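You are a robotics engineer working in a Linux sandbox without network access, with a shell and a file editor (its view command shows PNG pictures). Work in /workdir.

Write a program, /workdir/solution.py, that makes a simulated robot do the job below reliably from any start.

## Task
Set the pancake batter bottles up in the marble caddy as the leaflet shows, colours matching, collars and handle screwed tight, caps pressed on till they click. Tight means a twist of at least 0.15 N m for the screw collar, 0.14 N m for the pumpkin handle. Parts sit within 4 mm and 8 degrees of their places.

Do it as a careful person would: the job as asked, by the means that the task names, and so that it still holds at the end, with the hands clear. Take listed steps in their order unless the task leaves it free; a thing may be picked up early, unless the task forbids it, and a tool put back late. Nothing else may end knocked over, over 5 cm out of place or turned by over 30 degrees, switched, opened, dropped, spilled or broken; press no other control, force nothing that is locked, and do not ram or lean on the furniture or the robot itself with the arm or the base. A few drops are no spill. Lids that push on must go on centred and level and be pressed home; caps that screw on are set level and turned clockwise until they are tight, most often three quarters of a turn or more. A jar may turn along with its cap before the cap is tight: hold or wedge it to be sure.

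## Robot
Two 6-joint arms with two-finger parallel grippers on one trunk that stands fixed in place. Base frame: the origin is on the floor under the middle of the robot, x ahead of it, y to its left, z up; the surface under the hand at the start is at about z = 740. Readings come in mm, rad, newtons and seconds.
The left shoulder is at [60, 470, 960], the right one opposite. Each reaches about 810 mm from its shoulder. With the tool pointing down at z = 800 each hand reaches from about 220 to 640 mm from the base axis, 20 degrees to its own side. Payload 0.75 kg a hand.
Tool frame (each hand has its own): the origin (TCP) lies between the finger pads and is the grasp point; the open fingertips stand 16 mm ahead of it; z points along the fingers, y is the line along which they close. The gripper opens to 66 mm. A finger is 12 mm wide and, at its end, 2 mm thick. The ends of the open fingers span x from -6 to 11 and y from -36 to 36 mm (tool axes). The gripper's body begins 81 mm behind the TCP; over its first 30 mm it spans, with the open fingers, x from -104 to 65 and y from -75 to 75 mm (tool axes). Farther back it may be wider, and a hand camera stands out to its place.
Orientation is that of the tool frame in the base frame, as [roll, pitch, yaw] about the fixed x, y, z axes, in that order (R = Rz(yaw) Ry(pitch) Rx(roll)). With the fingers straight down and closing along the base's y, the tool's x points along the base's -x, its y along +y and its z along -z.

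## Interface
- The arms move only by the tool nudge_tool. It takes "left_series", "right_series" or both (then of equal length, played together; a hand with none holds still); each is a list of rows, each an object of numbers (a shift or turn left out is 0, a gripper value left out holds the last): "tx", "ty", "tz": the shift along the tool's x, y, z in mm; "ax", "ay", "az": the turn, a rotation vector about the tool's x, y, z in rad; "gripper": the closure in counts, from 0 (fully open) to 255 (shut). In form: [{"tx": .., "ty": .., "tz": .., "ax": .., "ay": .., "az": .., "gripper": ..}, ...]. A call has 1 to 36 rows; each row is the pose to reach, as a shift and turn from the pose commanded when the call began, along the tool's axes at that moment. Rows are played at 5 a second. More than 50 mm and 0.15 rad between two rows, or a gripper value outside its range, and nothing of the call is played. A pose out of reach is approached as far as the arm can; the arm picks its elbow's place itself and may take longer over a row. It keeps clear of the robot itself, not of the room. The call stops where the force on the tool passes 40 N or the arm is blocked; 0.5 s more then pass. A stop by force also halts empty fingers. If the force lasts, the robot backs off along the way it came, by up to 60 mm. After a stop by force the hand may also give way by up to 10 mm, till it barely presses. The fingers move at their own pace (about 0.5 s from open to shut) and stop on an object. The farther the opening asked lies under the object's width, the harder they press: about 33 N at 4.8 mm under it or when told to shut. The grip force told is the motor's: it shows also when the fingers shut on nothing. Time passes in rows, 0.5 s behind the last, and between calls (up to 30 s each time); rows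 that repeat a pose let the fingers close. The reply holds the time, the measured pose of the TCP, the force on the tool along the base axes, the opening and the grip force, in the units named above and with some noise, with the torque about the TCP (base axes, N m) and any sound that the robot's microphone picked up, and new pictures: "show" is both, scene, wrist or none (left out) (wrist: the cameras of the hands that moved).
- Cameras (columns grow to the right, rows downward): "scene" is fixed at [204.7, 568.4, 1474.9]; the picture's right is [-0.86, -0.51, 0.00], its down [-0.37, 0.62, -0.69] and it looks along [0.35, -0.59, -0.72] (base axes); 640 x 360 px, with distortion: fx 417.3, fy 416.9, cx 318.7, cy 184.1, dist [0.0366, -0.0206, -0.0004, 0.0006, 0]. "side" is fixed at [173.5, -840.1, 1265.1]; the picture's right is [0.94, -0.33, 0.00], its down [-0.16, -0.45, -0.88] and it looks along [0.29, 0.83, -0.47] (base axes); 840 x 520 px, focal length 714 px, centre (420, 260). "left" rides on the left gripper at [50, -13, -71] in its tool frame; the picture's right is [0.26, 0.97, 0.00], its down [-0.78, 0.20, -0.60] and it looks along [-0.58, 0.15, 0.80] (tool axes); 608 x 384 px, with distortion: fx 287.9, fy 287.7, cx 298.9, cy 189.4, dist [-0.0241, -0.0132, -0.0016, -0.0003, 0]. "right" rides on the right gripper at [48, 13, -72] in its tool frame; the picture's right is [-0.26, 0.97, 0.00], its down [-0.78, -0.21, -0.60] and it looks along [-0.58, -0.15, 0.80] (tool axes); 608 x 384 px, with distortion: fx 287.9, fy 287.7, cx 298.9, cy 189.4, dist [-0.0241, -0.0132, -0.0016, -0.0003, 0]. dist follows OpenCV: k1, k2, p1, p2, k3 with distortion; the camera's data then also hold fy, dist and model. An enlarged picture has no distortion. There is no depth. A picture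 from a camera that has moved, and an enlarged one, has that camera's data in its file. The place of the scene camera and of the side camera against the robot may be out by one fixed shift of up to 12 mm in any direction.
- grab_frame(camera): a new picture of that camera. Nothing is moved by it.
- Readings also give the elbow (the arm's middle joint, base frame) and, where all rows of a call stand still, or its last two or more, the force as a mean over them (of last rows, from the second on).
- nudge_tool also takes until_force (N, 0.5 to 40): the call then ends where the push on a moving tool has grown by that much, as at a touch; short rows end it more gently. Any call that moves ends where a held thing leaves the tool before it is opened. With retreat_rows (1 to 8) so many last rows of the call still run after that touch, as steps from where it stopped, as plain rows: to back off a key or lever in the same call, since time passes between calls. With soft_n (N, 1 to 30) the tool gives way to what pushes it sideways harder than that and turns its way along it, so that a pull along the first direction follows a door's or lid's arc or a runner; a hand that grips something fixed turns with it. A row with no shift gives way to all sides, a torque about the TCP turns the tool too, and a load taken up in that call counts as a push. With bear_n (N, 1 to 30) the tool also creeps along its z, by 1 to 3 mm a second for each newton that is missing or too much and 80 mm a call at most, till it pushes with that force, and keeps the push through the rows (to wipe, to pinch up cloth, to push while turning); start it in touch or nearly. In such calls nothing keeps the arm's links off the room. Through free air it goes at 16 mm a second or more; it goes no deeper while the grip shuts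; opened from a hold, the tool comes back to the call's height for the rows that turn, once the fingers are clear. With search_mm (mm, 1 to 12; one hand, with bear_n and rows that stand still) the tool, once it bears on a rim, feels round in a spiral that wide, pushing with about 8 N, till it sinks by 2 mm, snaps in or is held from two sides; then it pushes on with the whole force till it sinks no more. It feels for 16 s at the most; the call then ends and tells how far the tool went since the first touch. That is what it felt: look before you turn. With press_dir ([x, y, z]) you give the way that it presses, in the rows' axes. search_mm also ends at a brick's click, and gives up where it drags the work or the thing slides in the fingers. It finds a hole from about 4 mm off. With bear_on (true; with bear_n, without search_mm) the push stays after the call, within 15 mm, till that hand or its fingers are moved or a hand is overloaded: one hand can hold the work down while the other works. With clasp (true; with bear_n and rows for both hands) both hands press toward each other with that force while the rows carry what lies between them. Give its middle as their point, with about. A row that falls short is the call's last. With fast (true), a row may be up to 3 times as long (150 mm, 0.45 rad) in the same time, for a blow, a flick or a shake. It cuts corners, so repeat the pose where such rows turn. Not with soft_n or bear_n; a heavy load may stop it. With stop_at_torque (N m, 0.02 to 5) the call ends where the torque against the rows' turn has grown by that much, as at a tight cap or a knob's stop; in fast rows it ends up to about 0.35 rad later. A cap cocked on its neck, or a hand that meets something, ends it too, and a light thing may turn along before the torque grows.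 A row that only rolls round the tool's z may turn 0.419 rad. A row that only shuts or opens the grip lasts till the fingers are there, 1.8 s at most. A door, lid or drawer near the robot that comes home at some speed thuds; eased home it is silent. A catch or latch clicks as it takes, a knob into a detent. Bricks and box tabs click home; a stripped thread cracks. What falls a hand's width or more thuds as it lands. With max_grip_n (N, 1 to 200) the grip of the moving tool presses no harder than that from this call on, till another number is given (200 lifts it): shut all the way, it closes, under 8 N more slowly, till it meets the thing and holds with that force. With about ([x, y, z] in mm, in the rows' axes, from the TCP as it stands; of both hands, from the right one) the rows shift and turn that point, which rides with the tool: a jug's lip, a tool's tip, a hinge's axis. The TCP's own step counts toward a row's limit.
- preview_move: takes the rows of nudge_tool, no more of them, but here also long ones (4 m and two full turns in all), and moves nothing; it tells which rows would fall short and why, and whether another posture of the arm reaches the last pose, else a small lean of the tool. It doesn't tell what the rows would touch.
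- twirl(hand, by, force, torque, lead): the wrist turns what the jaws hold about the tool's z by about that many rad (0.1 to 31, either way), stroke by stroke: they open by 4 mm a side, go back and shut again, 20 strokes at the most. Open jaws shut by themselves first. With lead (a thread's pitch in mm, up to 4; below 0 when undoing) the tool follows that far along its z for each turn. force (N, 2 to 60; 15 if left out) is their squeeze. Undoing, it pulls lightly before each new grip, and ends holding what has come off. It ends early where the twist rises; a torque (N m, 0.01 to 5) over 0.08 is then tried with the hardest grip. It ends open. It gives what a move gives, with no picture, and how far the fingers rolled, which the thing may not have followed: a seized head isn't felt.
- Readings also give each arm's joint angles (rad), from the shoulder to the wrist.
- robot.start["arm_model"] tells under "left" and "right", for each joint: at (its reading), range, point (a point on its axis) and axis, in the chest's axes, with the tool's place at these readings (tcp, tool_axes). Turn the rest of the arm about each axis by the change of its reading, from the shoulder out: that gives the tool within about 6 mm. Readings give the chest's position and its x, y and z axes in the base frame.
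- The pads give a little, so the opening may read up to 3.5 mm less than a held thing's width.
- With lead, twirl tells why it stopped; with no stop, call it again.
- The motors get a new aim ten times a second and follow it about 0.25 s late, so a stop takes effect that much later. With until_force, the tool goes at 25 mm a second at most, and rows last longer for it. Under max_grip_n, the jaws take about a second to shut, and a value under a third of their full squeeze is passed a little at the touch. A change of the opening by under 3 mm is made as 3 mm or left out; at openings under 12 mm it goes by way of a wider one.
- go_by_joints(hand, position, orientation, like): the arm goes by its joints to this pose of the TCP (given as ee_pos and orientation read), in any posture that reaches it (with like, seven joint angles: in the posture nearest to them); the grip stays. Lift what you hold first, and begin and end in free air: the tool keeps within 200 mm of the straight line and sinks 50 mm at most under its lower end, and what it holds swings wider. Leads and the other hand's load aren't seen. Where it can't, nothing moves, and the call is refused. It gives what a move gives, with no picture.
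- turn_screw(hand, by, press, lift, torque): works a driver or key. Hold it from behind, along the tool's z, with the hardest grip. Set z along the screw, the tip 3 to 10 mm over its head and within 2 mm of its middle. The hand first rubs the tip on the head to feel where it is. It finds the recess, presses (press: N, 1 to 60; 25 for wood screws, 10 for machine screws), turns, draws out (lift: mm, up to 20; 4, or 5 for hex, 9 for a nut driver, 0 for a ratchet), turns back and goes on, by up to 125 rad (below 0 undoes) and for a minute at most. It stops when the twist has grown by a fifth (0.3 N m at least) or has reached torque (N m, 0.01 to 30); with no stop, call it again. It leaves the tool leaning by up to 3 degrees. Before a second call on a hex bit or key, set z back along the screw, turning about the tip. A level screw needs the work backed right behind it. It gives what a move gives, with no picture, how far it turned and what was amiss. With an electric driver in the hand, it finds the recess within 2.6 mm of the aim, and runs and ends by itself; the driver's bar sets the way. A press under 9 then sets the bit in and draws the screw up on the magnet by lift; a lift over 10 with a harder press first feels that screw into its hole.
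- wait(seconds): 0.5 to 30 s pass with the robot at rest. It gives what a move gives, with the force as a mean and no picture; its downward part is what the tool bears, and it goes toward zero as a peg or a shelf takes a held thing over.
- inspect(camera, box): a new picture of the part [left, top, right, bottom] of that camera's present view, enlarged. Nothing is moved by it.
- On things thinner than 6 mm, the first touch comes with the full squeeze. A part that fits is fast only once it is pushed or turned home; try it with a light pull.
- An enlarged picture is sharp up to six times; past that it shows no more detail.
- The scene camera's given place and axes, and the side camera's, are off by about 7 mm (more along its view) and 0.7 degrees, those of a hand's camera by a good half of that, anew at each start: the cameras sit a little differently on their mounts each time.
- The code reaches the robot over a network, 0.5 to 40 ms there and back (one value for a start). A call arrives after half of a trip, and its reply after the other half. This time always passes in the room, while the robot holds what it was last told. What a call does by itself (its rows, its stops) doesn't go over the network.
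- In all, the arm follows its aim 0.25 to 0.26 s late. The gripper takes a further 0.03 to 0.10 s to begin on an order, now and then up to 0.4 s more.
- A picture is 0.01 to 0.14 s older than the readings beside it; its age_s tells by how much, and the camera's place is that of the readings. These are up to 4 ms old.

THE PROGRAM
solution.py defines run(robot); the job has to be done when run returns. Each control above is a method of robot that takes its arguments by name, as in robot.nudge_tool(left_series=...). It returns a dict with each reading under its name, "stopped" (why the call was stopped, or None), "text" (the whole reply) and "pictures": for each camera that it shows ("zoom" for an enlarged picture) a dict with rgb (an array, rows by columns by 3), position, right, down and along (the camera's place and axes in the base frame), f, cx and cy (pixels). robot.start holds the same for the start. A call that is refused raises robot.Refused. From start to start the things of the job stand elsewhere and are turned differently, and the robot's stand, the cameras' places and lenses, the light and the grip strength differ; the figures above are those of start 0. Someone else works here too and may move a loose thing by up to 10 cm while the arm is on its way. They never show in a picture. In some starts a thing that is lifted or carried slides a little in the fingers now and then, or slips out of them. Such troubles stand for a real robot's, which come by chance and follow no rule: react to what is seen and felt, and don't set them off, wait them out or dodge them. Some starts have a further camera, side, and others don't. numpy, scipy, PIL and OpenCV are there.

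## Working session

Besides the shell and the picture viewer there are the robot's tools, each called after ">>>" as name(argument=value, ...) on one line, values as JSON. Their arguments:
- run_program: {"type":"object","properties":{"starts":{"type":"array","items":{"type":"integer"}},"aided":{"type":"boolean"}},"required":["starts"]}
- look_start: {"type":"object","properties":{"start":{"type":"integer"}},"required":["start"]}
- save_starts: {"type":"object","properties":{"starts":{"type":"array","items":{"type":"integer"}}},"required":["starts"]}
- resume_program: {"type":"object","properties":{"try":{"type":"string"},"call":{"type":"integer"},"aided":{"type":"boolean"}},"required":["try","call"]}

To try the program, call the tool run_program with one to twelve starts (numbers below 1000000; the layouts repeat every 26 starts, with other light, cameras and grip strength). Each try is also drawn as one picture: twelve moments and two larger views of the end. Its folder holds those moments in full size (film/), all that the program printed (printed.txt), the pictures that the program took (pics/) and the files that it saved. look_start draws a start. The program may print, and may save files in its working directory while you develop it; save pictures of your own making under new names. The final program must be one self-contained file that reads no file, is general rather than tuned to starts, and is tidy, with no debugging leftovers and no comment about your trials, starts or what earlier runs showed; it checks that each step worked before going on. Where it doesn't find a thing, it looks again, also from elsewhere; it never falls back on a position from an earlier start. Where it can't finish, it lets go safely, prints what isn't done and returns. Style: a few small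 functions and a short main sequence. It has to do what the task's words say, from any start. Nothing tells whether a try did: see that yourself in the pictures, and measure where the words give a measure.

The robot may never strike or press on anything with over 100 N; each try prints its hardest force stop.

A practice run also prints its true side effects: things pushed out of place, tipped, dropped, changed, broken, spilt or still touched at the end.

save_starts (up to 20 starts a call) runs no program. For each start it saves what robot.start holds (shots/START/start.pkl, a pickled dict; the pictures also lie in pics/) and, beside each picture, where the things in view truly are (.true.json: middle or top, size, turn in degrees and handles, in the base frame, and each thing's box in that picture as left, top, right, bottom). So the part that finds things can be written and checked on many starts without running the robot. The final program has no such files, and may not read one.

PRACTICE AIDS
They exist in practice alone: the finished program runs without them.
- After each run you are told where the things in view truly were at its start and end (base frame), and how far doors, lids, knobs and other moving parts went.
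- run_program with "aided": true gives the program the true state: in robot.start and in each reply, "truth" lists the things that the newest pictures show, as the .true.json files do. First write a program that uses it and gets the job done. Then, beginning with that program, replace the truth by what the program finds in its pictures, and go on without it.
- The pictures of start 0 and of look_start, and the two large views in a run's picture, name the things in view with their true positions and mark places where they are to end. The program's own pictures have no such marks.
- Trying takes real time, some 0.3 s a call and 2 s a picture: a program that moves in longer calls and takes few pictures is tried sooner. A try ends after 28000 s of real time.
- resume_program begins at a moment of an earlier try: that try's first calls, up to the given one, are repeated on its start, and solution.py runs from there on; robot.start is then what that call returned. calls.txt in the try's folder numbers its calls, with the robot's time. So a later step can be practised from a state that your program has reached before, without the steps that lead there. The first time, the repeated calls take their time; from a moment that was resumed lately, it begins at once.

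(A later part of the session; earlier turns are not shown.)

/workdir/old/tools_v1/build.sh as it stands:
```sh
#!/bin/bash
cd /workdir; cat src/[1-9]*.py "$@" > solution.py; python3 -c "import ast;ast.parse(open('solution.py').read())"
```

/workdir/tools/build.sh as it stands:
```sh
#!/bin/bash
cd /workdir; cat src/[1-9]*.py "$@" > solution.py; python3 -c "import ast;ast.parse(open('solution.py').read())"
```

>>> run_program(starts=[1001,1002,1003,1004,1005,1006,1007,1008,1009,1010,1011,1012])

```text
start 1001: the program ran to its end; ended at 1816 s after 982 calls; force stops 0; side effects: none; picture: runs/031_start1001/film.png
truly, at the start (base frame, mm): batter bottle middle [360.0, 158.0, 795.0], turned 126.0 degrees; piping nozzle middle [607.0, -123.0, 759.0], turned -44.0 degrees; batter bottle middle [508.0, 414.0, 795.0], turned -38.0 degrees; piping nozzle middle [644.0, -235.0, 759.0], turned -151.0 degrees; batter bottle middle [404.0, 365.0, 795.0], turned -32.0 degrees; piping nozzle middle [626.0, -286.0, 759.0], turned 124.0 degrees; screw collar middle [338.0, -85.0, 750.0], turned 10.0 degrees; nozzle cap middle [525.0, -281.0, 751.0], turned -14.0 degrees; screw collar middle [438.0, -113.0, 750.0], turned 71.0 degrees; nozzle cap middle [461.0, -197.0, 751.0], turned -93.0 degrees; screw collar middle [704.0, -205.0, 750.0], turned -121.0 degrees; nozzle cap middle [657.0, -54.0, 751.0], turned -8.0 degrees; pumpkin handle middle [615.0, 289.0, 755.0], turned -63.0 degrees; marble caddy middle [540.0, 90.0, 765.0], turned -90.0 degrees
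truly, at the end (base frame, mm): batter bottle middle [511.0, 140.0, 803.0], turned 88.0 degrees; piping nozzle middle [598.0, 90.0, 869.0], turned 107.0 degrees; batter bottle middle [511.0, 40.0, 803.0], turned -1.0 degrees; piping nozzle middle [510.0, 140.0, 869.0], turned -86.0 degrees; batter bottle middle [598.0, 90.0, 803.0], turned -1.0 degrees; piping nozzle middle [511.0, 40.0, 869.0], turned 171.0 degrees; screw collar middle [511.0, 140.0, 846.0], turned -147.0 degrees; nozzle cap middle [510.0, 140.0, 887.0], turned -19.0 degrees; screw collar middle [511.0, 40.0, 846.0], turned -36.0 degrees; nozzle cap middle [511.0, 40.0, 887.0], turned -116.0 degrees; screw collar middle [598.0, 90.0, 846.0], turned 118.0 degrees; nozzle cap middle [598.0, 90.0, 887.0], turned -19.0 degrees; pumpkin handle middle [540.0, 90.0, 864.0], turned -6.0 degrees; sugar pumpkin middle [430.0, 540.0, 769.0], turned -90.0 degrees; fence biscuit middle [430.0, 622.0, 771.0], turned -90.0 degrees; bat biscuit middle [485.0, 630.0, 781.0], turned -90.0 degrees
The orange collar is tight at 0.29 N m.
The green collar is tight at 0.31 N m.
The purple collar is tight at 0.29 N m.
The handle is tight at 0.28 N m.

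start 1002: the program ran to its end; ended at 1901 s after 1005 calls; force stops 0; side effects: none; picture: runs/031_start1002/film.png
truly, at the start (base frame, mm): batter bottle middle [445.0, 136.0, 795.0], turned -135.0 degrees; piping nozzle middle [436.0, 213.0, 759.0], turned -68.0 degrees; batter bottle middle [541.0, 196.0, 795.0], turned 78.0 degrees; piping nozzle middle [659.0, -299.0, 759.0], turned 135.0 degrees; batter bottle middle [497.0, 300.0, 795.0], turned -46.0 degrees; piping nozzle middle [314.0, -144.0, 759.0], turned -44.0 degrees; screw collar middle [572.0, -271.0, 750.0], turned 136.0 degrees; nozzle cap middle [458.0, -457.0, 751.0], turned 154.0 degrees; screw collar middle [347.0, -15.0, 750.0], turned 62.0 degrees; nozzle cap middle [393.0, -134.0, 751.0], turned 63.0 degrees; screw collar middle [457.0, -240.0, 750.0], turned 93.0 degrees; nozzle cap middle [517.0, -292.0, 751.0], turned -33.0 degrees; pumpkin handle middle [757.0, 266.0, 755.0], turned -131.0 degrees; marble caddy middle [540.0, -60.0, 765.0], turned -90.0 degrees; sugar pumpkin middle [430.0, 390.0, 769.0], turned -90.0 degrees; handle rest middle [650.0, 240.0, 760.0], turned -90.0 degrees
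truly, at the end (base frame, mm): batter bottle middle [511.0, -10.0, 803.0], turned -90.0 degrees; piping nozzle middle [510.0, -10.0, 869.0], turned -146.0 degrees; batter bottle middle [511.0, -110.0, 803.0], turned 89.0 degrees; piping nozzle middle [599.0, -61.0, 869.0], turned 132.0 degrees; batter bottle middle [598.0, -61.0, 803.0], turned 180.0 degrees; piping nozzle middle [511.0, -109.0, 869.0], turned -146.0 degrees; screw collar middle [511.0, -10.0, 846.0], turned 26.0 degrees; nozzle cap middle [510.0, -10.0, 887.0], turned -153.0 degrees; screw collar middle [511.0, -110.0, 846.0], turned -110.0 degrees; nozzle cap middle [511.0, -109.0, 887.0], turned 99.0 degrees; screw collar middle [598.0, -61.0, 846.0], turned -124.0 degrees; nozzle cap middle [599.0, -61.0, 887.0], turned -59.0 degrees; pumpkin handle middle [540.0, -60.0, 864.0], turned -147.0 degrees; sugar pumpkin middle [430.0, 390.0, 769.0], turned -90.0 degrees; fence biscuit middle [430.0, 472.0, 771.0], turned -90.0 degrees; bat biscuit middle [485.0, 480.0, 781.0], turned -90.0 degrees
The orange collar is tight at 0.28 N m.
The green collar is tight at 0.34 N m.
The purple collar is tight at 0.35 N m.
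Trouble: the right arm was stopped: stopped in row 5 (right hand): the held thing left the tool; the commanded pose is now the measured one.
The handle is tight at 0.31 N m.

start 1003: the program ran to its end; ended at 1886 s after 1018 calls; force stops 0; side effects: none; picture: runs/031_start1003/film.png
truly, at the start (base frame, mm): batter bottle middle [726.0, 286.0, 795.0], turned 52.0 degrees; piping nozzle middle [345.0, -335.0, 759.0], turned 73.0 degrees; batter bottle middle [484.0, 110.0, 795.0], turned 2.0 degrees; piping nozzle middle [474.0, -267.0, 759.0], turned 169.0 degrees; batter bottle middle [376.0, -99.0, 795.0], turned 79.0 degrees; piping nozzle middle [497.0, -375.0, 759.0], turned 105.0 degrees; screw collar middle [327.0, -234.0, 750.0], turned 117.0 degrees; nozzle cap middle [359.0, -484.0, 751.0], turned 104.0 degrees; screw collar middle [417.0, -321.0, 750.0], turned -83.0 degrees; nozzle cap middle [406.0, -173.0, 751.0], turned -29.0 degrees; screw collar middle [716.0, -347.0, 750.0], turned 83.0 degrees; nozzle cap middle [432.0, -450.0, 751.0], turned 87.0 degrees; pumpkin handle middle [427.0, 192.0, 755.0], turned -98.0 degrees; marble caddy middle [540.0, -110.0, 765.0], turned -90.0 degrees; sugar pumpkin middle [430.0, 340.0, 769.0], turned -90.0 degrees
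truly, at the end (base frame, mm): batter bottle middle [511.0, -60.0, 803.0], turned 0.0 degrees; piping nozzle middle [510.0, -59.0, 869.0], turned 171.0 degrees; batter bottle middle [511.0, -160.0, 803.0], turned -90.0 degrees; piping nozzle middle [511.0, -159.0, 869.0], turned 110.0 degrees; batter bottle middle [597.0, -110.0, 803.0], turned 0.0 degrees; piping nozzle middle [598.0, -110.0, 869.0], turned 54.0 degrees; screw collar middle [511.0, -60.0, 846.0], turned -118.0 degrees; nozzle cap middle [510.0, -59.0, 887.0], turned 58.0 degrees; screw collar middle [511.0, -160.0, 846.0], turned 57.0 degrees; nozzle cap middle [511.0, -159.0, 887.0], turned 36.0 degrees; screw collar middle [597.0, -110.0, 846.0], turned -84.0 degrees; nozzle cap middle [598.0, -110.0, 887.0], turned 61.0 degrees; pumpkin handle middle [540.0, -110.0, 864.0], turned 137.0 degrees; fence biscuit middle [430.0, 422.0, 771.0], turned -90.0 degrees; sugar pumpkin middle [430.0, 340.0, 769.0], turned -90.0 degrees; bat biscuit middle [485.0, 430.0, 781.0], turned -90.0 degrees
The orange collar is tight at 0.28 N m.
The green collar is tight at 0.31 N m.
The purple collar is tight at 0.32 N m.
The handle is tight at 0.29 N m.

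start 1004: the program ran to its end; ended at 2017 s after 1007 calls; force stops 0; side effects: none; picture: runs/031_start1004/film.png
truly, at the start (base frame, mm): batter bottle middle [389.0, 12.0, 795.0], turned 166.0 degrees; piping nozzle middle [499.0, -92.0, 759.0], turned 80.0 degrees; batter bottle middle [512.0, 417.0, 795.0], turned 84.0 degrees; piping nozzle middle [277.0, -128.0, 759.0], turned -27.0 degrees; batter bottle middle [795.0, 380.0, 795.0], turned -18.0 degrees; piping nozzle middle [412.0, -131.0, 759.0], turned 98.0 degrees; screw collar middle [556.0, -252.0, 750.0], turned -23.0 degrees; nozzle cap middle [623.0, -200.0, 751.0], turned 36.0 degrees; screw collar middle [285.0, -7.0, 750.0], turned 41.0 degrees; nozzle cap middle [673.0, -172.0, 751.0], turned -167.0 degrees; screw collar middle [371.0, 223.0, 750.0], turned 17.0 degrees; nozzle cap middle [645.0, -51.0, 751.0], turned -10.0 degrees; pumpkin handle middle [492.0, 262.0, 755.0], turned -16.0 degrees; marble caddy middle [540.0, 90.0, 765.0], turned -90.0 degrees
truly, at the end (base frame, mm): batter bottle middle [512.0, 139.0, 803.0], turned 180.0 degrees; piping nozzle middle [599.0, 90.0, 869.0], turned 104.0 degrees; batter bottle middle [511.0, 39.0, 803.0], turned 0.0 degrees; piping nozzle middle [510.0, 39.0, 869.0], turned -108.0 degrees; batter bottle middle [598.0, 90.0, 803.0], turned 0.0 degrees; piping nozzle middle [512.0, 139.0, 869.0], turned -70.0 degrees; screw collar middle [512.0, 139.0, 846.0], turned -80.0 degrees; nozzle cap middle [512.0, 139.0, 887.0], turned 16.0 degrees; screw collar middle [511.0, 39.0, 846.0], turned -55.0 degrees; nozzle cap middle [510.0, 39.0, 887.0], turned -148.0 degrees; screw collar middle [598.0, 90.0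, 846.0], turned -49.0 degrees; nozzle cap middle [599.0, 90.0, 887.0], turned -36.0 degrees; pumpkin handle middle [540.0, 90.0, 864.0], turned 15.0 degrees; sugar pumpkin middle [430.0, 540.0, 769.0], turned -90.0 degrees; roof biscuit middle [540.0, 630.0, 792.0], turned -90.0 degrees; slotted biscuit board middle [540.0, 630.0, 751.0], turned -90.0 degrees
Trouble: the right arm was stopped: stopped in row 6 (right hand): the held thing left the tool; the commanded pose is now the measured one.
The orange collar is tight at 0.41 N m.
The green collar is tight at 0.29 N m.
The purple collar is tight at 0.30 N m.
Trouble: the left arm was stopped: stopped in row 4 (left hand): the held thing left the tool; the commanded pose is now the measured one.
The handle is tight at 0.30 N m.

start 1005: the program ran to its end; ended at 1665 s after 912 calls; force stops 0; side effects: none; picture: runs/031_start1005/film.png
truly, at the start (base frame, mm): batter bottle middle [610.0, 367.0, 795.0], turned -101.0 degrees; piping nozzle middle [469.0, -250.0, 759.0], turned 174.0 degrees; batter bottle middle [356.0, 116.0, 795.0], turned -147.0 degrees; piping nozzle middle [347.0, -91.0, 759.0], turned -99.0 degrees; batter bottle middle [574.0, 255.0, 795.0], turned 35.0 degrees; piping nozzle middle [376.0, -225.0, 759.0], turned 106.0 degrees; screw collar middle [726.0, -336.0, 750.0], turned -43.0 degrees; nozzle cap middle [436.0, -151.0, 751.0], turned -26.0 degrees; screw collar middle [563.0, -283.0, 750.0], turned 72.0 degrees; nozzle cap middle [607.0, -204.0, 751.0], turned 4.0 degrees; screw collar middle [423.0, -400.0, 750.0], turned 135.0 degrees; nozzle cap middle [527.0, -190.0, 751.0], turned 124.0 degrees; pumpkin handle middle [423.0, 273.0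, 755.0], turned -79.0 degrees; marble caddy middle [540.0, -10.0, 765.0], turned -90.0 degrees
truly, at the end (base frame, mm): batter bottle middle [515.0, 37.0, 803.0], turned -95.0 degrees; piping nozzle middle [509.0, -62.0, 869.0], turned 126.0 degrees; batter bottle middle [509.0, -62.0, 803.0], turned 174.0 degrees; piping nozzle middle [600.0, -18.0, 869.0], turned -70.0 degrees; batter bottle middle [600.0, -18.0, 803.0], turned 86.0 degrees; piping nozzle middle [516.0, 38.0, 869.0], turned 176.0 degrees; screw collar middle [515.0, 37.0, 846.0], turned -177.0 degrees; nozzle cap middle [436.0, -151.0, 751.0], turned -26.0 degrees; screw collar middle [509.0, -62.0, 846.0], turned -48.0 degrees; nozzle cap middle [607.0, -204.0, 751.0], turned 4.0 degrees; screw collar middle [600.0, -18.0, 846.0], turned -80.0 degrees; nozzle cap middle [527.0, -190.0, 751.0], turned 124.0 degrees; pumpkin handle middle [423.0, 273.0, 755.0], turned -79.0 degrees; sugar pumpkin middle [430.0, 440.0, 769.0], turned -90.0 degrees; fence biscuit middle [430.0, 522.0, 771.0], turned -90.0 degrees; bat biscuit middle [485.0, 530.0, 781.0], turned -90.0 degrees
The orange collar is tight at 0.30 N m.
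The green collar is tight at 0.30 N m.
Trouble: the fingers lost the purple collar.
Trouble: the fingers lost the purple collar.
Trouble: the fingers lost the purple collar.
Trouble: the fingers lost the purple collar.
Trouble: the fingers lost the purple collar.
Trouble: the fingers lost the purple collar.
Not done: the purple collar.
Not done: the purple cap.
Not done: the green cap.
Not done: the orange cap.
Not done: the pumpkin handle.

start 1006: the program ran to its end; ended at 1926 s after 1039 calls; force stops 0; side effects: none; picture: runs/031_start1006/film.png
truly, at the start (base frame, mm): batter bottle middle [487.0, 147.0, 795.0], turned 165.0 degrees; piping nozzle middle [646.0, -342.0, 759.0], turned -95.0 degrees; batter bottle middle [785.0, 235.0, 795.0], turned 30.0 degrees; piping nozzle middle [385.0, -58.0, 759.0], turned 117.0 degrees; batter bottle middle [740.0, 341.0, 795.0], turned -159.0 degrees; piping nozzle middle [573.0, -173.0, 759.0], turned 152.0 degrees; screw collar middle [452.0, -273.0, 750.0], turned 36.0 degrees; nozzle cap middle [442.0, -196.0, 751.0], turned -151.0 degrees; screw collar middle [277.0, -48.0, 750.0], turned -16.0 degrees; nozzle cap middle [518.0, -170.0, 751.0], turned 118.0 degrees; screw collar middle [522.0, -300.0, 750.0], turned 80.0 degrees; nozzle cap middle [628.0, -154.0, 751.0], turned 90.0 degrees; pumpkin handle middle [419.0, 278.0, 766.0], turned -47.0 degrees; sugar pumpkin middle [312.0, 367.0, 769.0], turned -97.0 degrees; marble caddy middle [540.0, -10.0, 765.0], turned -90.0 degrees; roof biscuit middle [432.0, 443.0, 792.0], turned -97.0 degrees
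truly, at the end (base frame, mm): batter bottle middle [512.0, 40.0, 803.0], turned 180.0 degrees; piping nozzle middle [510.0, -60.0, 869.0], turned -75.0 degrees; batter bottle middle [511.0, -60.0, 803.0], turned -91.0 degrees; piping nozzle middle [512.0, 40.0, 869.0], turned 132.0 degrees; batter bottle middle [598.0, -10.0, 803.0], turned 179.0 degrees; piping nozzle middle [598.0, -11.0, 869.0], turned 109.0 degrees; screw collar middle [512.0, 40.0, 846.0], turned -150.0 degrees; nozzle cap middle [512.0, 40.0, 887.0], turned -96.0 degrees; screw collar middle [511.0, -60.0, 846.0], turned 108.0 degrees; nozzle cap middle [510.0, -60.0, 887.0], turned -86.0 degrees; screw collar middle [598.0, -10.0, 846.0], turned -100.0 degrees; nozzle cap middle [598.0, -11.0, 887.0], turned 79.0 degrees; pumpkin handle middle [540.0, -10.0, 864.0], turned -2.0 degrees; sugar pumpkin middle [312.0, 367.0, 769.0], turned -97.0 degrees; bat biscuit middle [377.0, 450.0, 781.0], turned -97.0 degrees; roof biscuit middle [432.0, 443.0, 792.0], turned -97.0 degrees
The orange collar is tight at 0.38 N m.
The green collar is tight at 0.34 N m.
The purple collar is tight at 0.30 N m.
Trouble: the green cap is not where it was.
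The handle is tight at 0.28 N m.

start 1007: the program ran to its end; ended at 2072 s after 1154 calls; force stops 0; side effects: none; picture: runs/031_start1007/film.png
truly, at the start (base frame, mm): batter bottle middle [336.0, 34.0, 795.0], turned 163.0 degrees; piping nozzle middle [458.0, -142.0, 759.0], turned -96.0 degrees; batter bottle middle [433.0, 147.0, 795.0], turned -51.0 degrees; piping nozzle middle [608.0, -225.0, 759.0], turned 170.0 degrees; batter bottle middle [618.0, 158.0, 795.0], turned -118.0 degrees; piping nozzle middle [530.0, -183.0, 759.0], turned 7.0 degrees; screw collar middle [374.0, -100.0, 750.0], turned 31.0 degrees; nozzle cap middle [549.0, -387.0, 751.0], turned -23.0 degrees; screw collar middle [623.0, -344.0, 750.0], turned -64.0 degrees; nozzle cap middle [611.0, -186.0, 751.0], turned 173.0 degrees; screw collar middle [442.0, -323.0, 750.0], turned 149.0 degrees; nozzle cap middle [370.0, -189.0, 751.0], turned 59.0 degrees; pumpkin handle middle [397.0, 294.0, 755.0], turned -89.0 degrees; marble caddy middle [540.0, -10.0, 765.0], turned -90.0 degrees; sugar pumpkin middle [430.0, 440.0, 769.0], turned -90.0 degrees; handle rest middle [650.0, 290.0, 760.0], turned -90.0 degrees
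truly, at the end (base frame, mm): batter bottle middle [511.0, 40.0, 803.0], turned 90.0 degrees; piping nozzle middle [511.0, 40.0, 869.0], turned -150.0 degrees; batter bottle middle [511.0, -60.0, 803.0], turned 0.0 degrees; piping nozzle middle [511.0, -59.0, 869.0], turned 147.0 degrees; batter bottle middle [598.0, -10.0, 803.0], turned -91.0 degrees; piping nozzle middle [598.0, -10.0, 869.0], turned -41.0 degrees; screw collar middle [511.0, 40.0, 846.0], turned -86.0 degrees; nozzle cap middle [511.0, 40.0, 887.0], turned -24.0 degrees; screw collar middle [511.0, -60.0, 846.0], turned 172.0 degrees; nozzle cap middle [511.0, -59.0, 887.0], turned -168.0 degrees; screw collar middle [598.0, -10.0, 846.0], turned -55.0 degrees; nozzle cap middle [598.0, -10.0, 887.0], turned 98.0 degrees; pumpkin handle middle [540.0, -10.0, 864.0], turned 46.0 degrees; sugar pumpkin middle [430.0, 440.0, 769.0], turned -90.0 degrees; fence biscuit middle [430.0, 522.0, 771.0], turned -90.0 degrees; bat biscuit middle [485.0, 530.0, 781.0], turned -90.0 degrees
The orange collar is tight at 0.35 N m.
The green collar is tight at 0.29 N m.
The purple collar is tight at 0.41 N m.
The handle is tight at 0.29 N m.

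start 1008: the program ran to its end; ended at 2072 s after 1106 calls; force stops 0; side effects: none; picture: runs/031_start1008/film.png
truly, at the start (base frame, mm): batter bottle middle [432.0, 194.0, 795.0], turned -77.0 degrees; piping nozzle middle [382.0, 57.0, 759.0], turned -3.0 degrees; batter bottle middle [464.0, 297.0, 795.0], turned -120.0 degrees; piping nozzle middle [414.0, -338.0, 759.0], turned 33.0 degrees; batter bottle middle [530.0, 148.0, 795.0], turned 53.0 degrees; piping nozzle middle [472.0, -385.0, 759.0], turned -144.0 degrees; screw collar middle [329.0, -117.0, 750.0], turned 18.0 degrees; nozzle cap middle [527.0, -304.0, 751.0], turned 1.0 degrees; screw collar middle [630.0, -315.0, 750.0], turned 176.0 degrees; nozzle cap middle [488.0, -220.0, 751.0], turned -40.0 degrees; screw collar middle [593.0, -234.0, 750.0], turned 38.0 degrees; nozzle cap middle [331.0, -248.0, 751.0], turned -74.0 degrees; pumpkin handle middle [685.0, 225.0, 755.0], turned 129.0 degrees; marble caddy middle [540.0, -10.0, 765.0], turned -90.0 degrees
truly, at the end (base frame, mm): batter bottle middle [511.0, 40.0, 803.0], turned 0.0 degrees; piping nozzle middle [599.0, -10.0, 869.0], turned -47.0 degrees; batter bottle middle [510.0, -60.0, 803.0], turned -180.0 degrees; piping nozzle middle [512.0, 41.0, 869.0], turned -45.0 degrees; batter bottle middle [598.0, -10.0, 803.0], turned 90.0 degrees; piping nozzle middle [511.0, -60.0, 869.0], turned 161.0 degrees; screw collar middle [511.0, 40.0, 846.0], turned -78.0 degrees; nozzle cap middle [512.0, 41.0, 887.0], turned -59.0 degrees; screw collar middle [510.0, -60.0, 846.0], turned 55.0 degrees; nozzle cap middle [511.0, -60.0, 887.0], turned 5.0 degrees; screw collar middle [598.0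, -10.0, 846.0], turned -115.0 degrees; nozzle cap middle [599.0, -10.0, 887.0], turned -174.0 degrees; pumpkin handle middle [540.0, -10.0, 864.0], turned -1.0 degrees; sugar pumpkin middle [430.0, 440.0, 769.0], turned -90.0 degrees; fence biscuit middle [430.0, 522.0, 771.0], turned -90.0 degrees; bat biscuit middle [485.0, 530.0, 781.0], turned -90.0 degrees
The orange collar is tight at 0.33 N m.
The green collar is tight at 0.34 N m.
Trouble: the fingers lost the purple collar.
The purple collar is tight at 0.34 N m.
The handle is tight at 0.30 N m.

start 1009: the program ran to its end; ended at 1778 s after 939 calls; force stops 0; side effects: none; picture: runs/031_start1009/film.png
truly, at the start (base frame, mm): batter bottle middle [394.0, 174.0, 795.0], turned -20.0 degrees; piping nozzle middle [447.0, -116.0, 759.0], turned 33.0 degrees; batter bottle middle [509.0, 284.0, 795.0], turned 11.0 degrees; piping nozzle middle [359.0, -24.0, 759.0], turned 18.0 degrees; batter bottle middle [630.0, 257.0, 795.0], turned -97.0 degrees; piping nozzle middle [512.0, -148.0, 759.0], turned -33.0 degrees; screw collar middle [489.0, -296.0, 750.0], turned 106.0 degrees; nozzle cap middle [545.0, -197.0, 751.0], turned -68.0 degrees; screw collar middle [384.0, -153.0, 750.0], turned 16.0 degrees; nozzle cap middle [603.0, -181.0, 751.0], turned -61.0 degrees; screw collar middle [425.0, -344.0, 750.0], turned 21.0 degrees; nozzle cap middle [641.0, -141.0, 751.0], turned -8.0 degrees; pumpkin handle middle [344.0, 346.0, 755.0], turned 114.0 degrees; marble caddy middle [540.0, 40.0, 765.0], turned -90.0 degrees; sugar pumpkin middle [430.0, 490.0, 769.0], turned -90.0 degrees
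truly, at the end (base frame, mm): batter bottle middle [511.0, 90.0, 803.0], turned -90.0 degrees; piping nozzle middle [510.0, 89.0, 869.0], turned 78.0 degrees; batter bottle middle [511.0, -10.0, 803.0], turned -91.0 degrees; piping nozzle middle [511.0, -10.0, 869.0], turned -40.0 degrees; batter bottle middle [598.0, 40.0, 803.0], turned -90.0 degrees; piping nozzle middle [597.0, 40.0, 869.0], turned -47.0 degrees; screw collar middle [511.0, 90.0, 846.0], turned -115.0 degrees; nozzle cap middle [510.0, 89.0, 887.0], turned -30.0 degrees; screw collar middle [511.0, -10.0, 846.0], turned 165.0 degrees; nozzle cap middle [511.0, -10.0, 887.0], turned -35.0 degrees; screw collar middle [598.0, 40.0, 846.0], turned -162.0 degrees; nozzle cap middle [597.0, 40.0, 887.0], turned 57.0 degrees; pumpkin handle middle [540.0, 40.0, 864.0], turned -26.0 degrees; sugar pumpkin middle [430.0, 490.0, 769.0], turned -90.0 degrees; fence biscuit middle [430.0, 572.0, 771.0], turned -90.0 degrees; bat biscuit middle [485.0, 580.0, 781.0], turned -90.0 degrees
The orange collar is tight at 0.35 N m.
The green collar is tight at 0.30 N m.
The purple collar is tight at 0.28 N m.
The handle is tight at 0.29 N m.

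start 1010: the program ran to its end; ended at 2007 s after 1095 calls; force stops 0; side effects: none; picture: runs/031_start1010/film.png
truly, at the start (base frame, mm): batter bottle middle [419.0, 309.0, 795.0], turned -102.0 degrees; piping nozzle middle [417.0, -244.0, 759.0], turned -163.0 degrees; batter bottle middle [478.0, 241.0, 795.0], turned -75.0 degrees; piping nozzle middle [562.0, -119.0, 759.0], turned 60.0 degrees; batter bottle middle [600.0, 307.0, 795.0], turned 79.0 degrees; piping nozzle middle [487.0, -245.0, 759.0], turned 163.0 degrees; screw collar middle [399.0, 206.0, 750.0], turned 92.0 degrees; nozzle cap middle [649.0, -189.0, 751.0], turned 26.0 degrees; screw collar middle [385.0, 110.0, 750.0], turned 60.0 degrees; nozzle cap middle [419.0, -110.0, 751.0], turned 11.0 degrees; screw collar middle [362.0, -68.0, 750.0], turned -90.0 degrees; nozzle cap middle [538.0, -253.0, 751.0], turned -117.0 degrees; pumpkin handle middle [741.0, 330.0, 755.0], turned -47.0 degrees; marble caddy middle [540.0, 90.0, 765.0], turned -90.0 degrees
truly, at the end (base frame, mm): batter bottle middle [511.0, 140.0, 803.0], turned -180.0 degrees; piping nozzle middle [511.0, 39.0, 869.0], turned -73.0 degrees; batter bottle middle [511.0, 40.0, 803.0], turned 179.0 degrees; piping nozzle middle [598.0, 91.0, 869.0], turned -148.0 degrees; batter bottle middle [598.0, 90.0, 803.0], turned 90.0 degrees; piping nozzle middle [511.0, 140.0, 869.0], turned 96.0 degrees; screw collar middle [511.0, 140.0, 846.0], turned -167.0 degrees; nozzle cap middle [511.0, 140.0, 887.0], turned 93.0 degrees; screw collar middle [511.0, 40.0, 846.0], turned 179.0 degrees; nozzle cap middle [511.0, 39.0, 887.0], turned -22.0 degrees; screw collar middle [598.0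, 90.0, 846.0], turned 139.0 degrees; nozzle cap middle [598.0, 91.0, 887.0], turned -136.0 degrees; pumpkin handle middle [540.0, 90.0, 864.0], turned 3.0 degrees; sugar pumpkin middle [430.0, 540.0, 769.0], turned -90.0 degrees; fence biscuit middle [430.0, 622.0, 771.0], turned -90.0 degrees; bat biscuit middle [485.0, 630.0, 781.0], turned -90.0 degrees
Trouble: the nozzle is not where it was.
The orange collar is tight at 0.32 N m.
The green collar is tight at 0.28 N m.
The purple collar is tight at 0.28 N m.
The handle is tight at 0.28 N m.

start 1011: the program ran to its end; ended at 1833 s after 973 calls; force stops 0; side effects: none; picture: runs/031_start1011/film.png
truly, at the start (base frame, mm): batter bottle middle [397.0, 198.0, 795.0], turned -123.0 degrees; piping nozzle middle [598.0, -274.0, 759.0], turned -32.0 degrees; batter bottle middle [499.0, 312.0, 795.0], turned -1.0 degrees; piping nozzle middle [427.0, -327.0, 759.0], turned -53.0 degrees; batter bottle middle [472.0, 175.0, 795.0], turned -8.0 degrees; piping nozzle middle [417.0, -243.0, 759.0], turned 51.0 degrees; screw collar middle [539.0, -189.0, 750.0], turned -13.0 degrees; nozzle cap middle [689.0, -368.0, 751.0], turned -176.0 degrees; screw collar middle [525.0, -352.0, 750.0], turned -17.0 degrees; nozzle cap middle [749.0, -326.0, 751.0], turned 68.0 degrees; screw collar middle [653.0, -183.0, 750.0], turned -159.0 degrees; nozzle cap middle [369.0, -219.0, 751.0], turned -177.0 degrees; pumpkin handle middle [592.0, 155.0, 755.0], turned -163.0 degrees; marble caddy middle [540.0, -10.0, 765.0], turned -90.0 degrees; sugar pumpkin middle [430.0, 440.0, 769.0], turned -90.0 degrees; handle rest middle [650.0, 290.0, 760.0], turned -90.0 degrees
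truly, at the end (base frame, mm): batter bottle middle [511.0, 40.0, 803.0], turned -180.0 degrees; piping nozzle middle [598.0, -10.0, 869.0], turned 15.0 degrees; batter bottle middle [511.0, -60.0, 803.0], turned -90.0 degrees; piping nozzle middle [511.0, 40.0, 869.0], turned 45.0 degrees; batter bottle middle [598.0, -10.0, 803.0], turned 90.0 degrees; piping nozzle middle [511.0, -59.0, 869.0], turned -41.0 degrees; screw collar middle [511.0, 40.0, 846.0], turned 161.0 degrees; nozzle cap middle [511.0, 40.0, 887.0], turned -152.0 degrees; screw collar middle [511.0, -60.0, 846.0], turned -92.0 degrees; nozzle cap middle [511.0, -59.0, 887.0], turned 18.0 degrees; screw collar middle [598.0, -10.0, 846.0], turned 16.0 degrees; nozzle cap middle [598.0, -10.0, 887.0], turned 72.0 degrees; pumpkin handle middle [540.0, -10.0, 864.0], turned 54.0 degrees; sugar pumpkin middle [430.0, 440.0, 769.0], turned -90.0 degrees; fence biscuit middle [430.0, 522.0, 771.0], turned -90.0 degrees; bat biscuit middle [485.0, 530.0, 781.0], turned -90.0 degrees
Trouble: the orange bottle is not where it was.
The orange collar is tight at 0.30 N m.
The green collar is tight at 0.42 N m.
The purple collar is tight at 0.30 N m.
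The handle is tight at 0.28 N m.

start 1012: the program ran to its end; ended at 2002 s after 1021 calls; force stops 0; side effects: none; picture: runs/031_start1012/film.png
truly, at the start (base frame, mm): batter bottle middle [393.0, 93.0, 795.0], turned 86.0 degrees; piping nozzle middle [647.0, -68.0, 759.0], turned -106.0 degrees; batter bottle middle [474.0, 319.0, 795.0], turned -39.0 degrees; piping nozzle middle [395.0, -272.0, 759.0], turned -95.0 degrees; batter bottle middle [503.0, 419.0, 795.0], turned 19.0 degrees; piping nozzle middle [449.0, -74.0, 759.0], turned 91.0 degrees; screw collar middle [340.0, -4.0, 750.0], turned 123.0 degrees; nozzle cap middle [429.0, -145.0, 751.0], turned 38.0 degrees; screw collar middle [588.0, -167.0, 750.0], turned 171.0 degrees; nozzle cap middle [515.0, -299.0, 751.0], turned 47.0 degrees; screw collar middle [446.0, -202.0, 750.0], turned 174.0 degrees; nozzle cap middle [284.0, 18.0, 751.0], turned 18.0 degrees; pumpkin handle middle [787.0, 344.0, 755.0], turned -153.0 degrees; marble caddy middle [540.0, 90.0, 765.0], turned -90.0 degrees
truly, at the end (base frame, mm): batter bottle middle [511.0, 140.0, 803.0], turned 180.0 degrees; piping nozzle middle [511.0, 40.0, 869.0], turned -58.0 degrees; batter bottle middle [511.0, 40.0, 803.0], turned -2.0 degrees; piping nozzle middle [598.0, 91.0, 869.0], turned 151.0 degrees; batter bottle middle [598.0, 90.0, 803.0], turned -90.0 degrees; piping nozzle middle [511.0, 140.0, 869.0], turned 28.0 degrees; screw collar middle [511.0, 140.0, 846.0], turned -26.0 degrees; nozzle cap middle [511.0, 140.0, 887.0], turned -36.0 degrees; screw collar middle [511.0, 40.0, 846.0], turned 60.0 degrees; nozzle cap middle [511.0, 40.0, 887.0], turned 118.0 degrees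; screw collar middle [598.0, 90.0, 846.0], turned -41.0 degrees; nozzle cap middle [598.0, 91.0, 887.0], turned 109.0 degrees; pumpkin handle middle [540.0, 90.0, 864.0], turned 47.0 degrees; sugar pumpkin middle [430.0, 540.0, 769.0], turned -90.0 degrees; fence biscuit middle [430.0, 622.0, 771.0], turned -90.0 degrees; bat biscuit middle [485.0, 630.0, 781.0], turned -90.0 degrees
Trouble: the nozzle is not where it was.
The orange collar is tight at 0.36 N m.
The green collar is tight at 0.33 N m.
The purple collar is tight at 0.30 N m.
Trouble: the left arm was stopped: stopped in row 4 (left hand): the held thing left the tool; the commanded pose is now the measured one.
Trouble: the handle is not where it was.
The handle is tight at 0.31 N m.
```

```bash
cd /workdir; ls runs/031_start1005 runs/031_start1005/pics | tail -30; wc -l runs/031_start1005/calls.txt; sed -n 1,5p runs/031_start1005/calls.txt | cut -c1-400; grep -n "stop_at_torque" runs/031_start1005/calls.txt | wc -l
```

```text
951_left.json
951_left.png
951_right.json
951_right.png
952_left.json
952_left.png
952_right.json
952_right.png
953_left.json
953_left.png
953_right.json
953_right.png
954_left.json
954_left.png
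954_right.json
954_right.png
955_left.json
955_left.png
955_right.json
955_right.png
956_left.json
956_left.png
956_right.json
956_right.png
957_left.json
957_left.png
957_right.json
957_right.png
961_zoom.json
961_zoom.png
912 runs/031_start1005/calls.txt
1 1.6 s nudge_tool
2 3.4 s nudge_tool
3 5.3 s nudge_tool
4 8.3 s nudge_tool
5 10.1 s nudge_tool
0
```

View /workdir/runs/031_start1005/film.png

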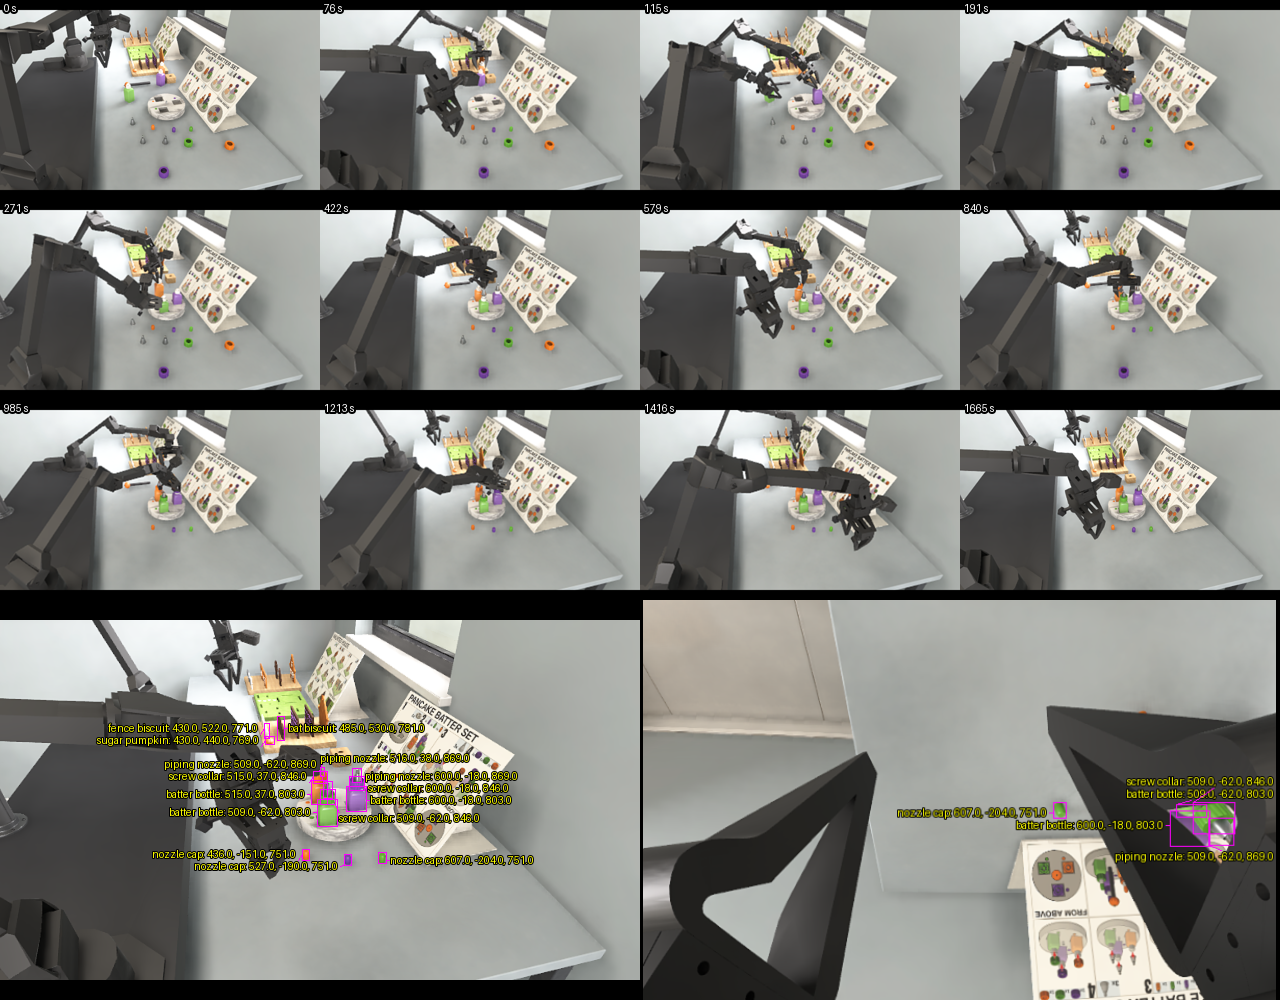

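```bash
cd /workdir && awk 'NR>=470{d=$2-p; printf "%s:%s%.1f ",$1,substr($4,1,1),d} {p=$2}' runs/031_start1005/calls.txt | fold -w 220; ls runs/031_start1005/pics/*zoom.png | tail -12
```

```text
470:i0.0 471:n1.1 472:n1.5 473:w1.0 474:i0.0 475:w1.1 476:i0.0 477:n4.4 478:n3.2 479:w1.0 480:i0.1 481:n1.4 482:n1.3 483:n0.9 484:n0.9 485:n0.9 486:n3.6 487:n3.3 488:n3.9 489:n3.3 490:n3.5 491:n3.4 492:n3.5 493:n3.1 494:
n3.5 495:n3.4 496:n3.5 497:n3.1 498:n3.5 499:n3.4 500:n3.5 501:n3.1 502:n3.5 503:n3.4 504:n3.6 505:n3.1 506:n3.5 507:n3.3 508:n3.5 509:n3.4 510:n3.5 511:n3.3 512:n3.6 513:n3.3 514:n3.5 515:n3.3 516:n3.5 517:n3.4 518:n3.5
 519:n3.3 520:n2.8 521:n2.5 522:n1.5 523:n1.3 524:n1.3 525:n1.4 526:n1.4 527:n0.9 528:n1.5 529:n4.3 530:w1.0 531:i0.0 532:w1.1 533:i0.0 534:n4.5 535:n5.4 536:w1.0 537:i0.0 538:n1.2 539:n0.9 540:n0.9 541:n1.4 542:n0.9 543
:n0.9 544:n0.9 545:n1.8 546:n0.7 547:n1.3 548:n6.1 549:n4.3 550:w1.0 551:i0.0 552:w1.1 553:i0.0 554:n1.2 555:n1.0 556:n1.7 557:n0.9 558:w1.0 559:i0.0 560:w1.1 561:i0.0 562:n1.1 563:n0.9 564:n0.9 565:n1.1 566:n0.9 567:n0.
9 568:n2.1 569:n7.0 570:w1.0 571:i0.0 572:w1.1 573:i0.0 574:n1.1 575:n1.5 576:w1.0 577:i0.0 578:w1.1 579:i0.0 580:n4.3 581:n4.3 582:w1.0 583:i0.0 584:n1.6 585:n0.9 586:n1.5 587:n0.9 588:n1.0 589:n1.9 590:n1.8 591:n2.9 59
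2:n0.7 593:n1.1 594:n4.6 595:n2.1 596:n1.8 597:n2.0 598:n3.4 599:n1.7 600:n2.8 601:n1.4 602:n1.7 603:n3.2 604:n3.0 605:n2.8 606:n1.5 607:n5.4 608:n2.0 609:n3.8 610:n9.2 611:n3.8 612:w1.0 613:i0.0 614:n1.4 615:n0.9 616:n1
.5 617:n1.0 618:n0.9 619:n0.9 620:n0.9 621:n0.9 622:n2.0 623:n1.7 624:n1.9 625:n1.5 626:n1.9 627:n1.7 628:n2.7 629:n1.6 630:n1.9 631:n1.7 632:n1.9 633:n1.7 634:n2.0 635:n1.9 636:n2.7 637:n1.7 638:n2.4 639:n1.5 640:n1.9 6
41:n1.5 642:n2.3 643:n1.7 644:n2.0 645:n1.9 646:n1.9 647:n1.7 648:n1.9 649:n1.7 650:n2.0 651:n1.5 652:n2.7 653:n1.7 654:n1.9 655:n1.8 656:n2.7 657:n1.7 658:n1.9 659:n1.7 660:n2.4 661:n1.7 662:n1.9 663:n1.7 664:n1.9 665:n
1.8 666:n1.9 667:n1.7 668:n1.9 669:n1.7 670:n2.0 671:n1.7 672:n2.3 673:n1.7 674:n1.9 675:n1.9 676:n2.3 677:n1.7 678:n1.9 679:n1.9 680:n2.0 681:n1.7 682:n2.3 683:n1.8 684:n1.9 685:n1.8 686:n1.9 687:n1.7 688:n1.9 689:n1.7 
690:n2.8 691:n1.7 692:n2.3 693:n1.7 694:n2.3 695:n1.8 696:n1.9 697:n1.5 698:n2.3 699:n1.7 700:n2.0 701:n1.7 702:n1.9 703:n1.9 704:n2.0 705:n1.7 706:n2.3 707:n1.5 708:n1.9 709:n1.7 710:n2.4 711:n1.5 712:n1.9 713:n1.8 714:
n1.9 715:n1.8 716:n1.9 717:n1.7 718:n1.9 719:n1.7 720:n2.0 721:n1.8 722:n2.3 723:n1.7 724:n1.9 725:n1.8 726:n2.3 727:n1.5 728:n1.9 729:n2.0 730:n2.3 731:n1.7 732:n1.9 733:n1.7 734:n1.9 735:n2.0 736:n1.9 737:n1.5 738:n1.9
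 739:n1.7 740:n2.0 741:n1.7 742:n1.9 743:n1.7 744:n1.9 745:n1.8 746:n1.9 747:n1.7 748:n1.9 749:n1.7 750:n2.4 751:n2.0 752:n1.9 753:n1.5 754:n1.9 755:n1.8 756:n1.9 757:n1.7 758:n2.7 759:n1.8 760:n1.9 761:n1.5 762:n2.7 763
:n1.8 764:n1.9 765:n1.7 766:n1.9 767:n1.7 768:n2.3 769:n1.8 770:n2.3 771:n1.7 772:n1.9 773:n1.7 774:n2.0 775:n1.5 776:n2.3 777:n1.5 778:n2.1 779:n1.7 780:n2.0 781:n1.7 782:n3.1 783:n1.7 784:n1.6 785:n1.5 786:n1.9 787:n0.
7 788:n1.1 789:n5.0 790:n1.9 791:n1.8 792:n2.0 793:n3.2 794:n1.7 795:n2.8 796:n1.4 797:n1.7 798:n3.5 799:n3.0 800:n2.7 801:n1.7 802:n5.2 803:n2.0 804:n3.7 805:n4.6 806:n3.8 807:w1.0 808:i0.0 809:n1.6 810:n0.9 811:n1.5 81
2:n1.0 813:n0.9 814:n0.9 815:n1.0 816:n0.9 817:n0.9 818:n0.9 819:n1.5 820:n1.3 821:n1.5 822:n0.7 823:n1.1 824:n4.8 825:n2.1 826:n1.9 827:n2.0 828:n2.9 829:n1.8 830:n2.8 831:n1.3 832:n1.8 833:n3.4 834:n2.9 835:n2.8 836:n1
.6 837:n5.2 838:n1.9 839:n3.8 840:n5.2 841:n3.8 842:w1.0 843:i0.0 844:n1.6 845:n1.1 846:n1.5 847:n1.4 848:n1.3 849:n1.5 850:n0.8 851:n1.1 852:n4.8 853:n2.1 854:n1.8 855:n1.9 856:n3.4 857:n1.8 858:n2.8 859:n1.3 860:n1.8 8
61:n3.2 862:n2.9 863:n2.8 864:n1.6 865:n5.4 866:n1.9 867:n3.8 868:n5.5 869:n3.6 870:w1.0 871:i0.0 872:n1.6 873:n1.0 874:n1.3 875:n0.9 876:n1.7 877:n1.7 878:n1.6 879:n0.7 880:n1.1 881:n4.8 882:n1.9 883:n1.8 884:n1.9 885:n
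3.2 886:n1.8 887:n2.8 888:n1.3 889:n1.8 890:n3.4 891:n3.0 892:n2.7 893:n1.6 894:n5.2 895:n2.0 896:n3.7 897:n4.6 898:n3.8 899:w1.0 900:i0.0 901:n1.4 902:n1.1 903:n1.5 904:n1.0 905:n1.1 906:n1.0 907:n1.3 908:n1.4 909:n2.9 
910:n0.7 911:n1.1 912:n4.8 runs/031_start1005/pics/610_zoom.png
runs/031_start1005/pics/612_zoom.png
runs/031_start1005/pics/623_zoom.png
runs/031_start1005/pics/625_zoom.png
runs/031_start1005/pics/629_zoom.png
runs/031_start1005/pics/631_zoom.png
runs/031_start1005/pics/635_zoom.png
runs/031_start1005/pics/666_zoom.png
runs/031_start1005/pics/867_zoom.png
runs/031_start1005/pics/903_zoom.png
runs/031_start1005/pics/932_zoom.png
runs/031_start1005/pics/961_zoom.png
```

```bash
cd /workdir && sed -n 140,170p tools/dev.py; echo "bottle nozzle collar" > tmp/only; tools/build.sh tools/dev.py
```

```text
@wrap(None,'run')
def _(f,robot):
    try:
        if robot.start['time_s']>5: return go_on(resume(robot))
        f(robot)
    except Exception: log(traceback.format_exc()); print(traceback.format_exc()[-100:])
    finally: save(CELL_[0],'end')
def go_on(cell):
    for kind,colour in STEPS:
        spot=POCKETS.get(colour,(0,0))
        if not any(t.kind==kind and t.seat is not None and np.allclose(t.seat[:3,3],(*spot,t.part.home)) for t in cell.things) and not do_step(cell,kind,colour): break
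    withdraw(cell)
```

>>> run_program(starts=[1005,1008], aided=true)

```text
start 1005: the program ran to its end; ended at 1278 s after 738 calls; force stops 0; side effects: none; picture: runs/032_start1005/film.png
truly, at the start (base frame, mm): batter bottle middle [610.0, 367.0, 795.0], turned -101.0 degrees; piping nozzle middle [469.0, -250.0, 759.0], turned 174.0 degrees; batter bottle middle [356.0, 116.0, 795.0], turned -147.0 degrees; piping nozzle middle [347.0, -91.0, 759.0], turned -99.0 degrees; batter bottle middle [574.0, 255.0, 795.0], turned 35.0 degrees; piping nozzle middle [376.0, -225.0, 759.0], turned 106.0 degrees; screw collar middle [726.0, -336.0, 750.0], turned -43.0 degrees; nozzle cap middle [436.0, -151.0, 751.0], turned -26.0 degrees; screw collar middle [563.0, -283.0, 750.0], turned 72.0 degrees; nozzle cap middle [607.0, -204.0, 751.0], turned 4.0 degrees; screw collar middle [423.0, -400.0, 750.0], turned 135.0 degrees; nozzle cap middle [527.0, -190.0, 751.0], turned 124.0 degrees; pumpkin handle middle [423.0, 273.0, 755.0], turned -79.0 degrees; marble caddy middle [540.0, -10.0, 765.0], turned -90.0 degrees
truly, at the end (base frame, mm): batter bottle middle [511.0, 40.0, 803.0], turned -92.0 degrees; piping nozzle middle [599.0, -10.0, 869.0], turned 161.0 degrees; batter bottle middle [511.0, -60.0, 803.0], turned 178.0 degrees; piping nozzle middle [511.0, -60.0, 869.0], turned -61.0 degrees; batter bottle middle [598.0, -10.0, 803.0], turned 89.0 degrees; piping nozzle middle [511.0, 40.0, 869.0], turned 180.0 degrees; screw collar middle [511.0, 40.0, 846.0], turned -175.0 degrees; nozzle cap middle [436.0, -151.0, 751.0], turned -26.0 degrees; screw collar middle [511.0, -60.0, 846.0], turned -42.0 degrees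; nozzle cap middle [607.0, -204.0, 751.0], turned 4.0 degrees; screw collar middle [598.0, -10.0, 846.0], turned -71.0 degrees; nozzle cap middle [527.0, -190.0, 751.0], turned 124.0 degrees; pumpkin handle middle [423.0, 273.0, 755.0], turned -79.0 degrees; sugar pumpkin middle [430.0, 440.0, 769.0], turned -90.0 degrees; fence biscuit middle [430.0, 522.0, 771.0], turned -90.0 degrees; bat biscuit middle [485.0, 530.0, 781.0], turned -90.0 degrees
The orange collar is tight at 0.31 N m.
The green collar is tight at 0.30 N m.
The purple collar is tight at 0.32 N m.

start 1008: the program ran to its end; ended at 1608 s after 838 calls; force stops 0; side effects: none; picture: runs/032_start1008/film.png
truly, at the start (base frame, mm): batter bottle middle [432.0, 194.0, 795.0], turned -77.0 degrees; piping nozzle middle [382.0, 57.0, 759.0], turned -3.0 degrees; batter bottle middle [464.0, 297.0, 795.0], turned -120.0 degrees; piping nozzle middle [414.0, -338.0, 759.0], turned 33.0 degrees; batter bottle middle [530.0, 148.0, 795.0], turned 53.0 degrees; piping nozzle middle [472.0, -385.0, 759.0], turned -144.0 degrees; screw collar middle [329.0, -117.0, 750.0], turned 18.0 degrees; nozzle cap middle [527.0, -304.0, 751.0], turned 1.0 degrees; screw collar middle [630.0, -315.0, 750.0], turned 176.0 degrees; nozzle cap middle [488.0, -220.0, 751.0], turned -40.0 degrees; screw collar middle [593.0, -234.0, 750.0], turned 38.0 degrees; nozzle cap middle [331.0, -248.0, 751.0], turned -74.0 degrees; pumpkin handle middle [685.0, 225.0, 755.0], turned 129.0 degrees; marble caddy middle [540.0, -10.0, 765.0], turned -90.0 degrees
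truly, at the end (base frame, mm): batter bottle middle [511.0, 40.0, 803.0], turned -1.0 degrees; piping nozzle middle [511.0, -60.0, 869.0], turned -23.0 degrees; batter bottle middle [511.0, -60.0, 803.0], turned 178.0 degrees; piping nozzle middle [510.0, 40.0, 869.0], turned -16.0 degrees; batter bottle middle [597.0, -10.0, 803.0], turned 0.0 degrees; piping nozzle middle [597.0, -10.0, 869.0], turned 178.0 degrees; screw collar middle [511.0, 40.0, 846.0], turned 85.0 degrees; nozzle cap middle [527.0, -304.0, 751.0], turned 1.0 degrees; screw collar middle [511.0, -60.0, 846.0], turned 52.0 degrees; nozzle cap middle [488.0, -220.0, 751.0], turned -40.0 degrees; screw collar middle [597.0, -10.0, 846.0], turned -43.0 degrees; nozzle cap middle [331.0, -248.0, 751.0], turned -74.0 degrees; pumpkin handle middle [685.0, 225.0, 755.0], turned 129.0 degrees; sugar pumpkin middle [430.0, 440.0, 769.0], turned -90.0 degrees; fence biscuit middle [430.0, 522.0, 771.0], turned -90.0 degrees; bat biscuit middle [485.0, 530.0, 781.0], turned -90.0 degrees
Trouble: the left arm was stopped: stopped in row 4 (left hand): the held thing left the tool; the commanded pose is now the measured one.
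Trouble: the right arm was stopped: stopped in row 10 (right hand): the held thing left the tool; the commanded pose is now the measured one.
Trouble: the right arm was stopped: stopped in row 15 (right hand): the held thing left the tool; the commanded pose is now the measured one.
The orange collar is tight at 0.31 N m.
The green collar is tight at 0.31 N m.
The purple collar is tight at 0.28 N m.
```

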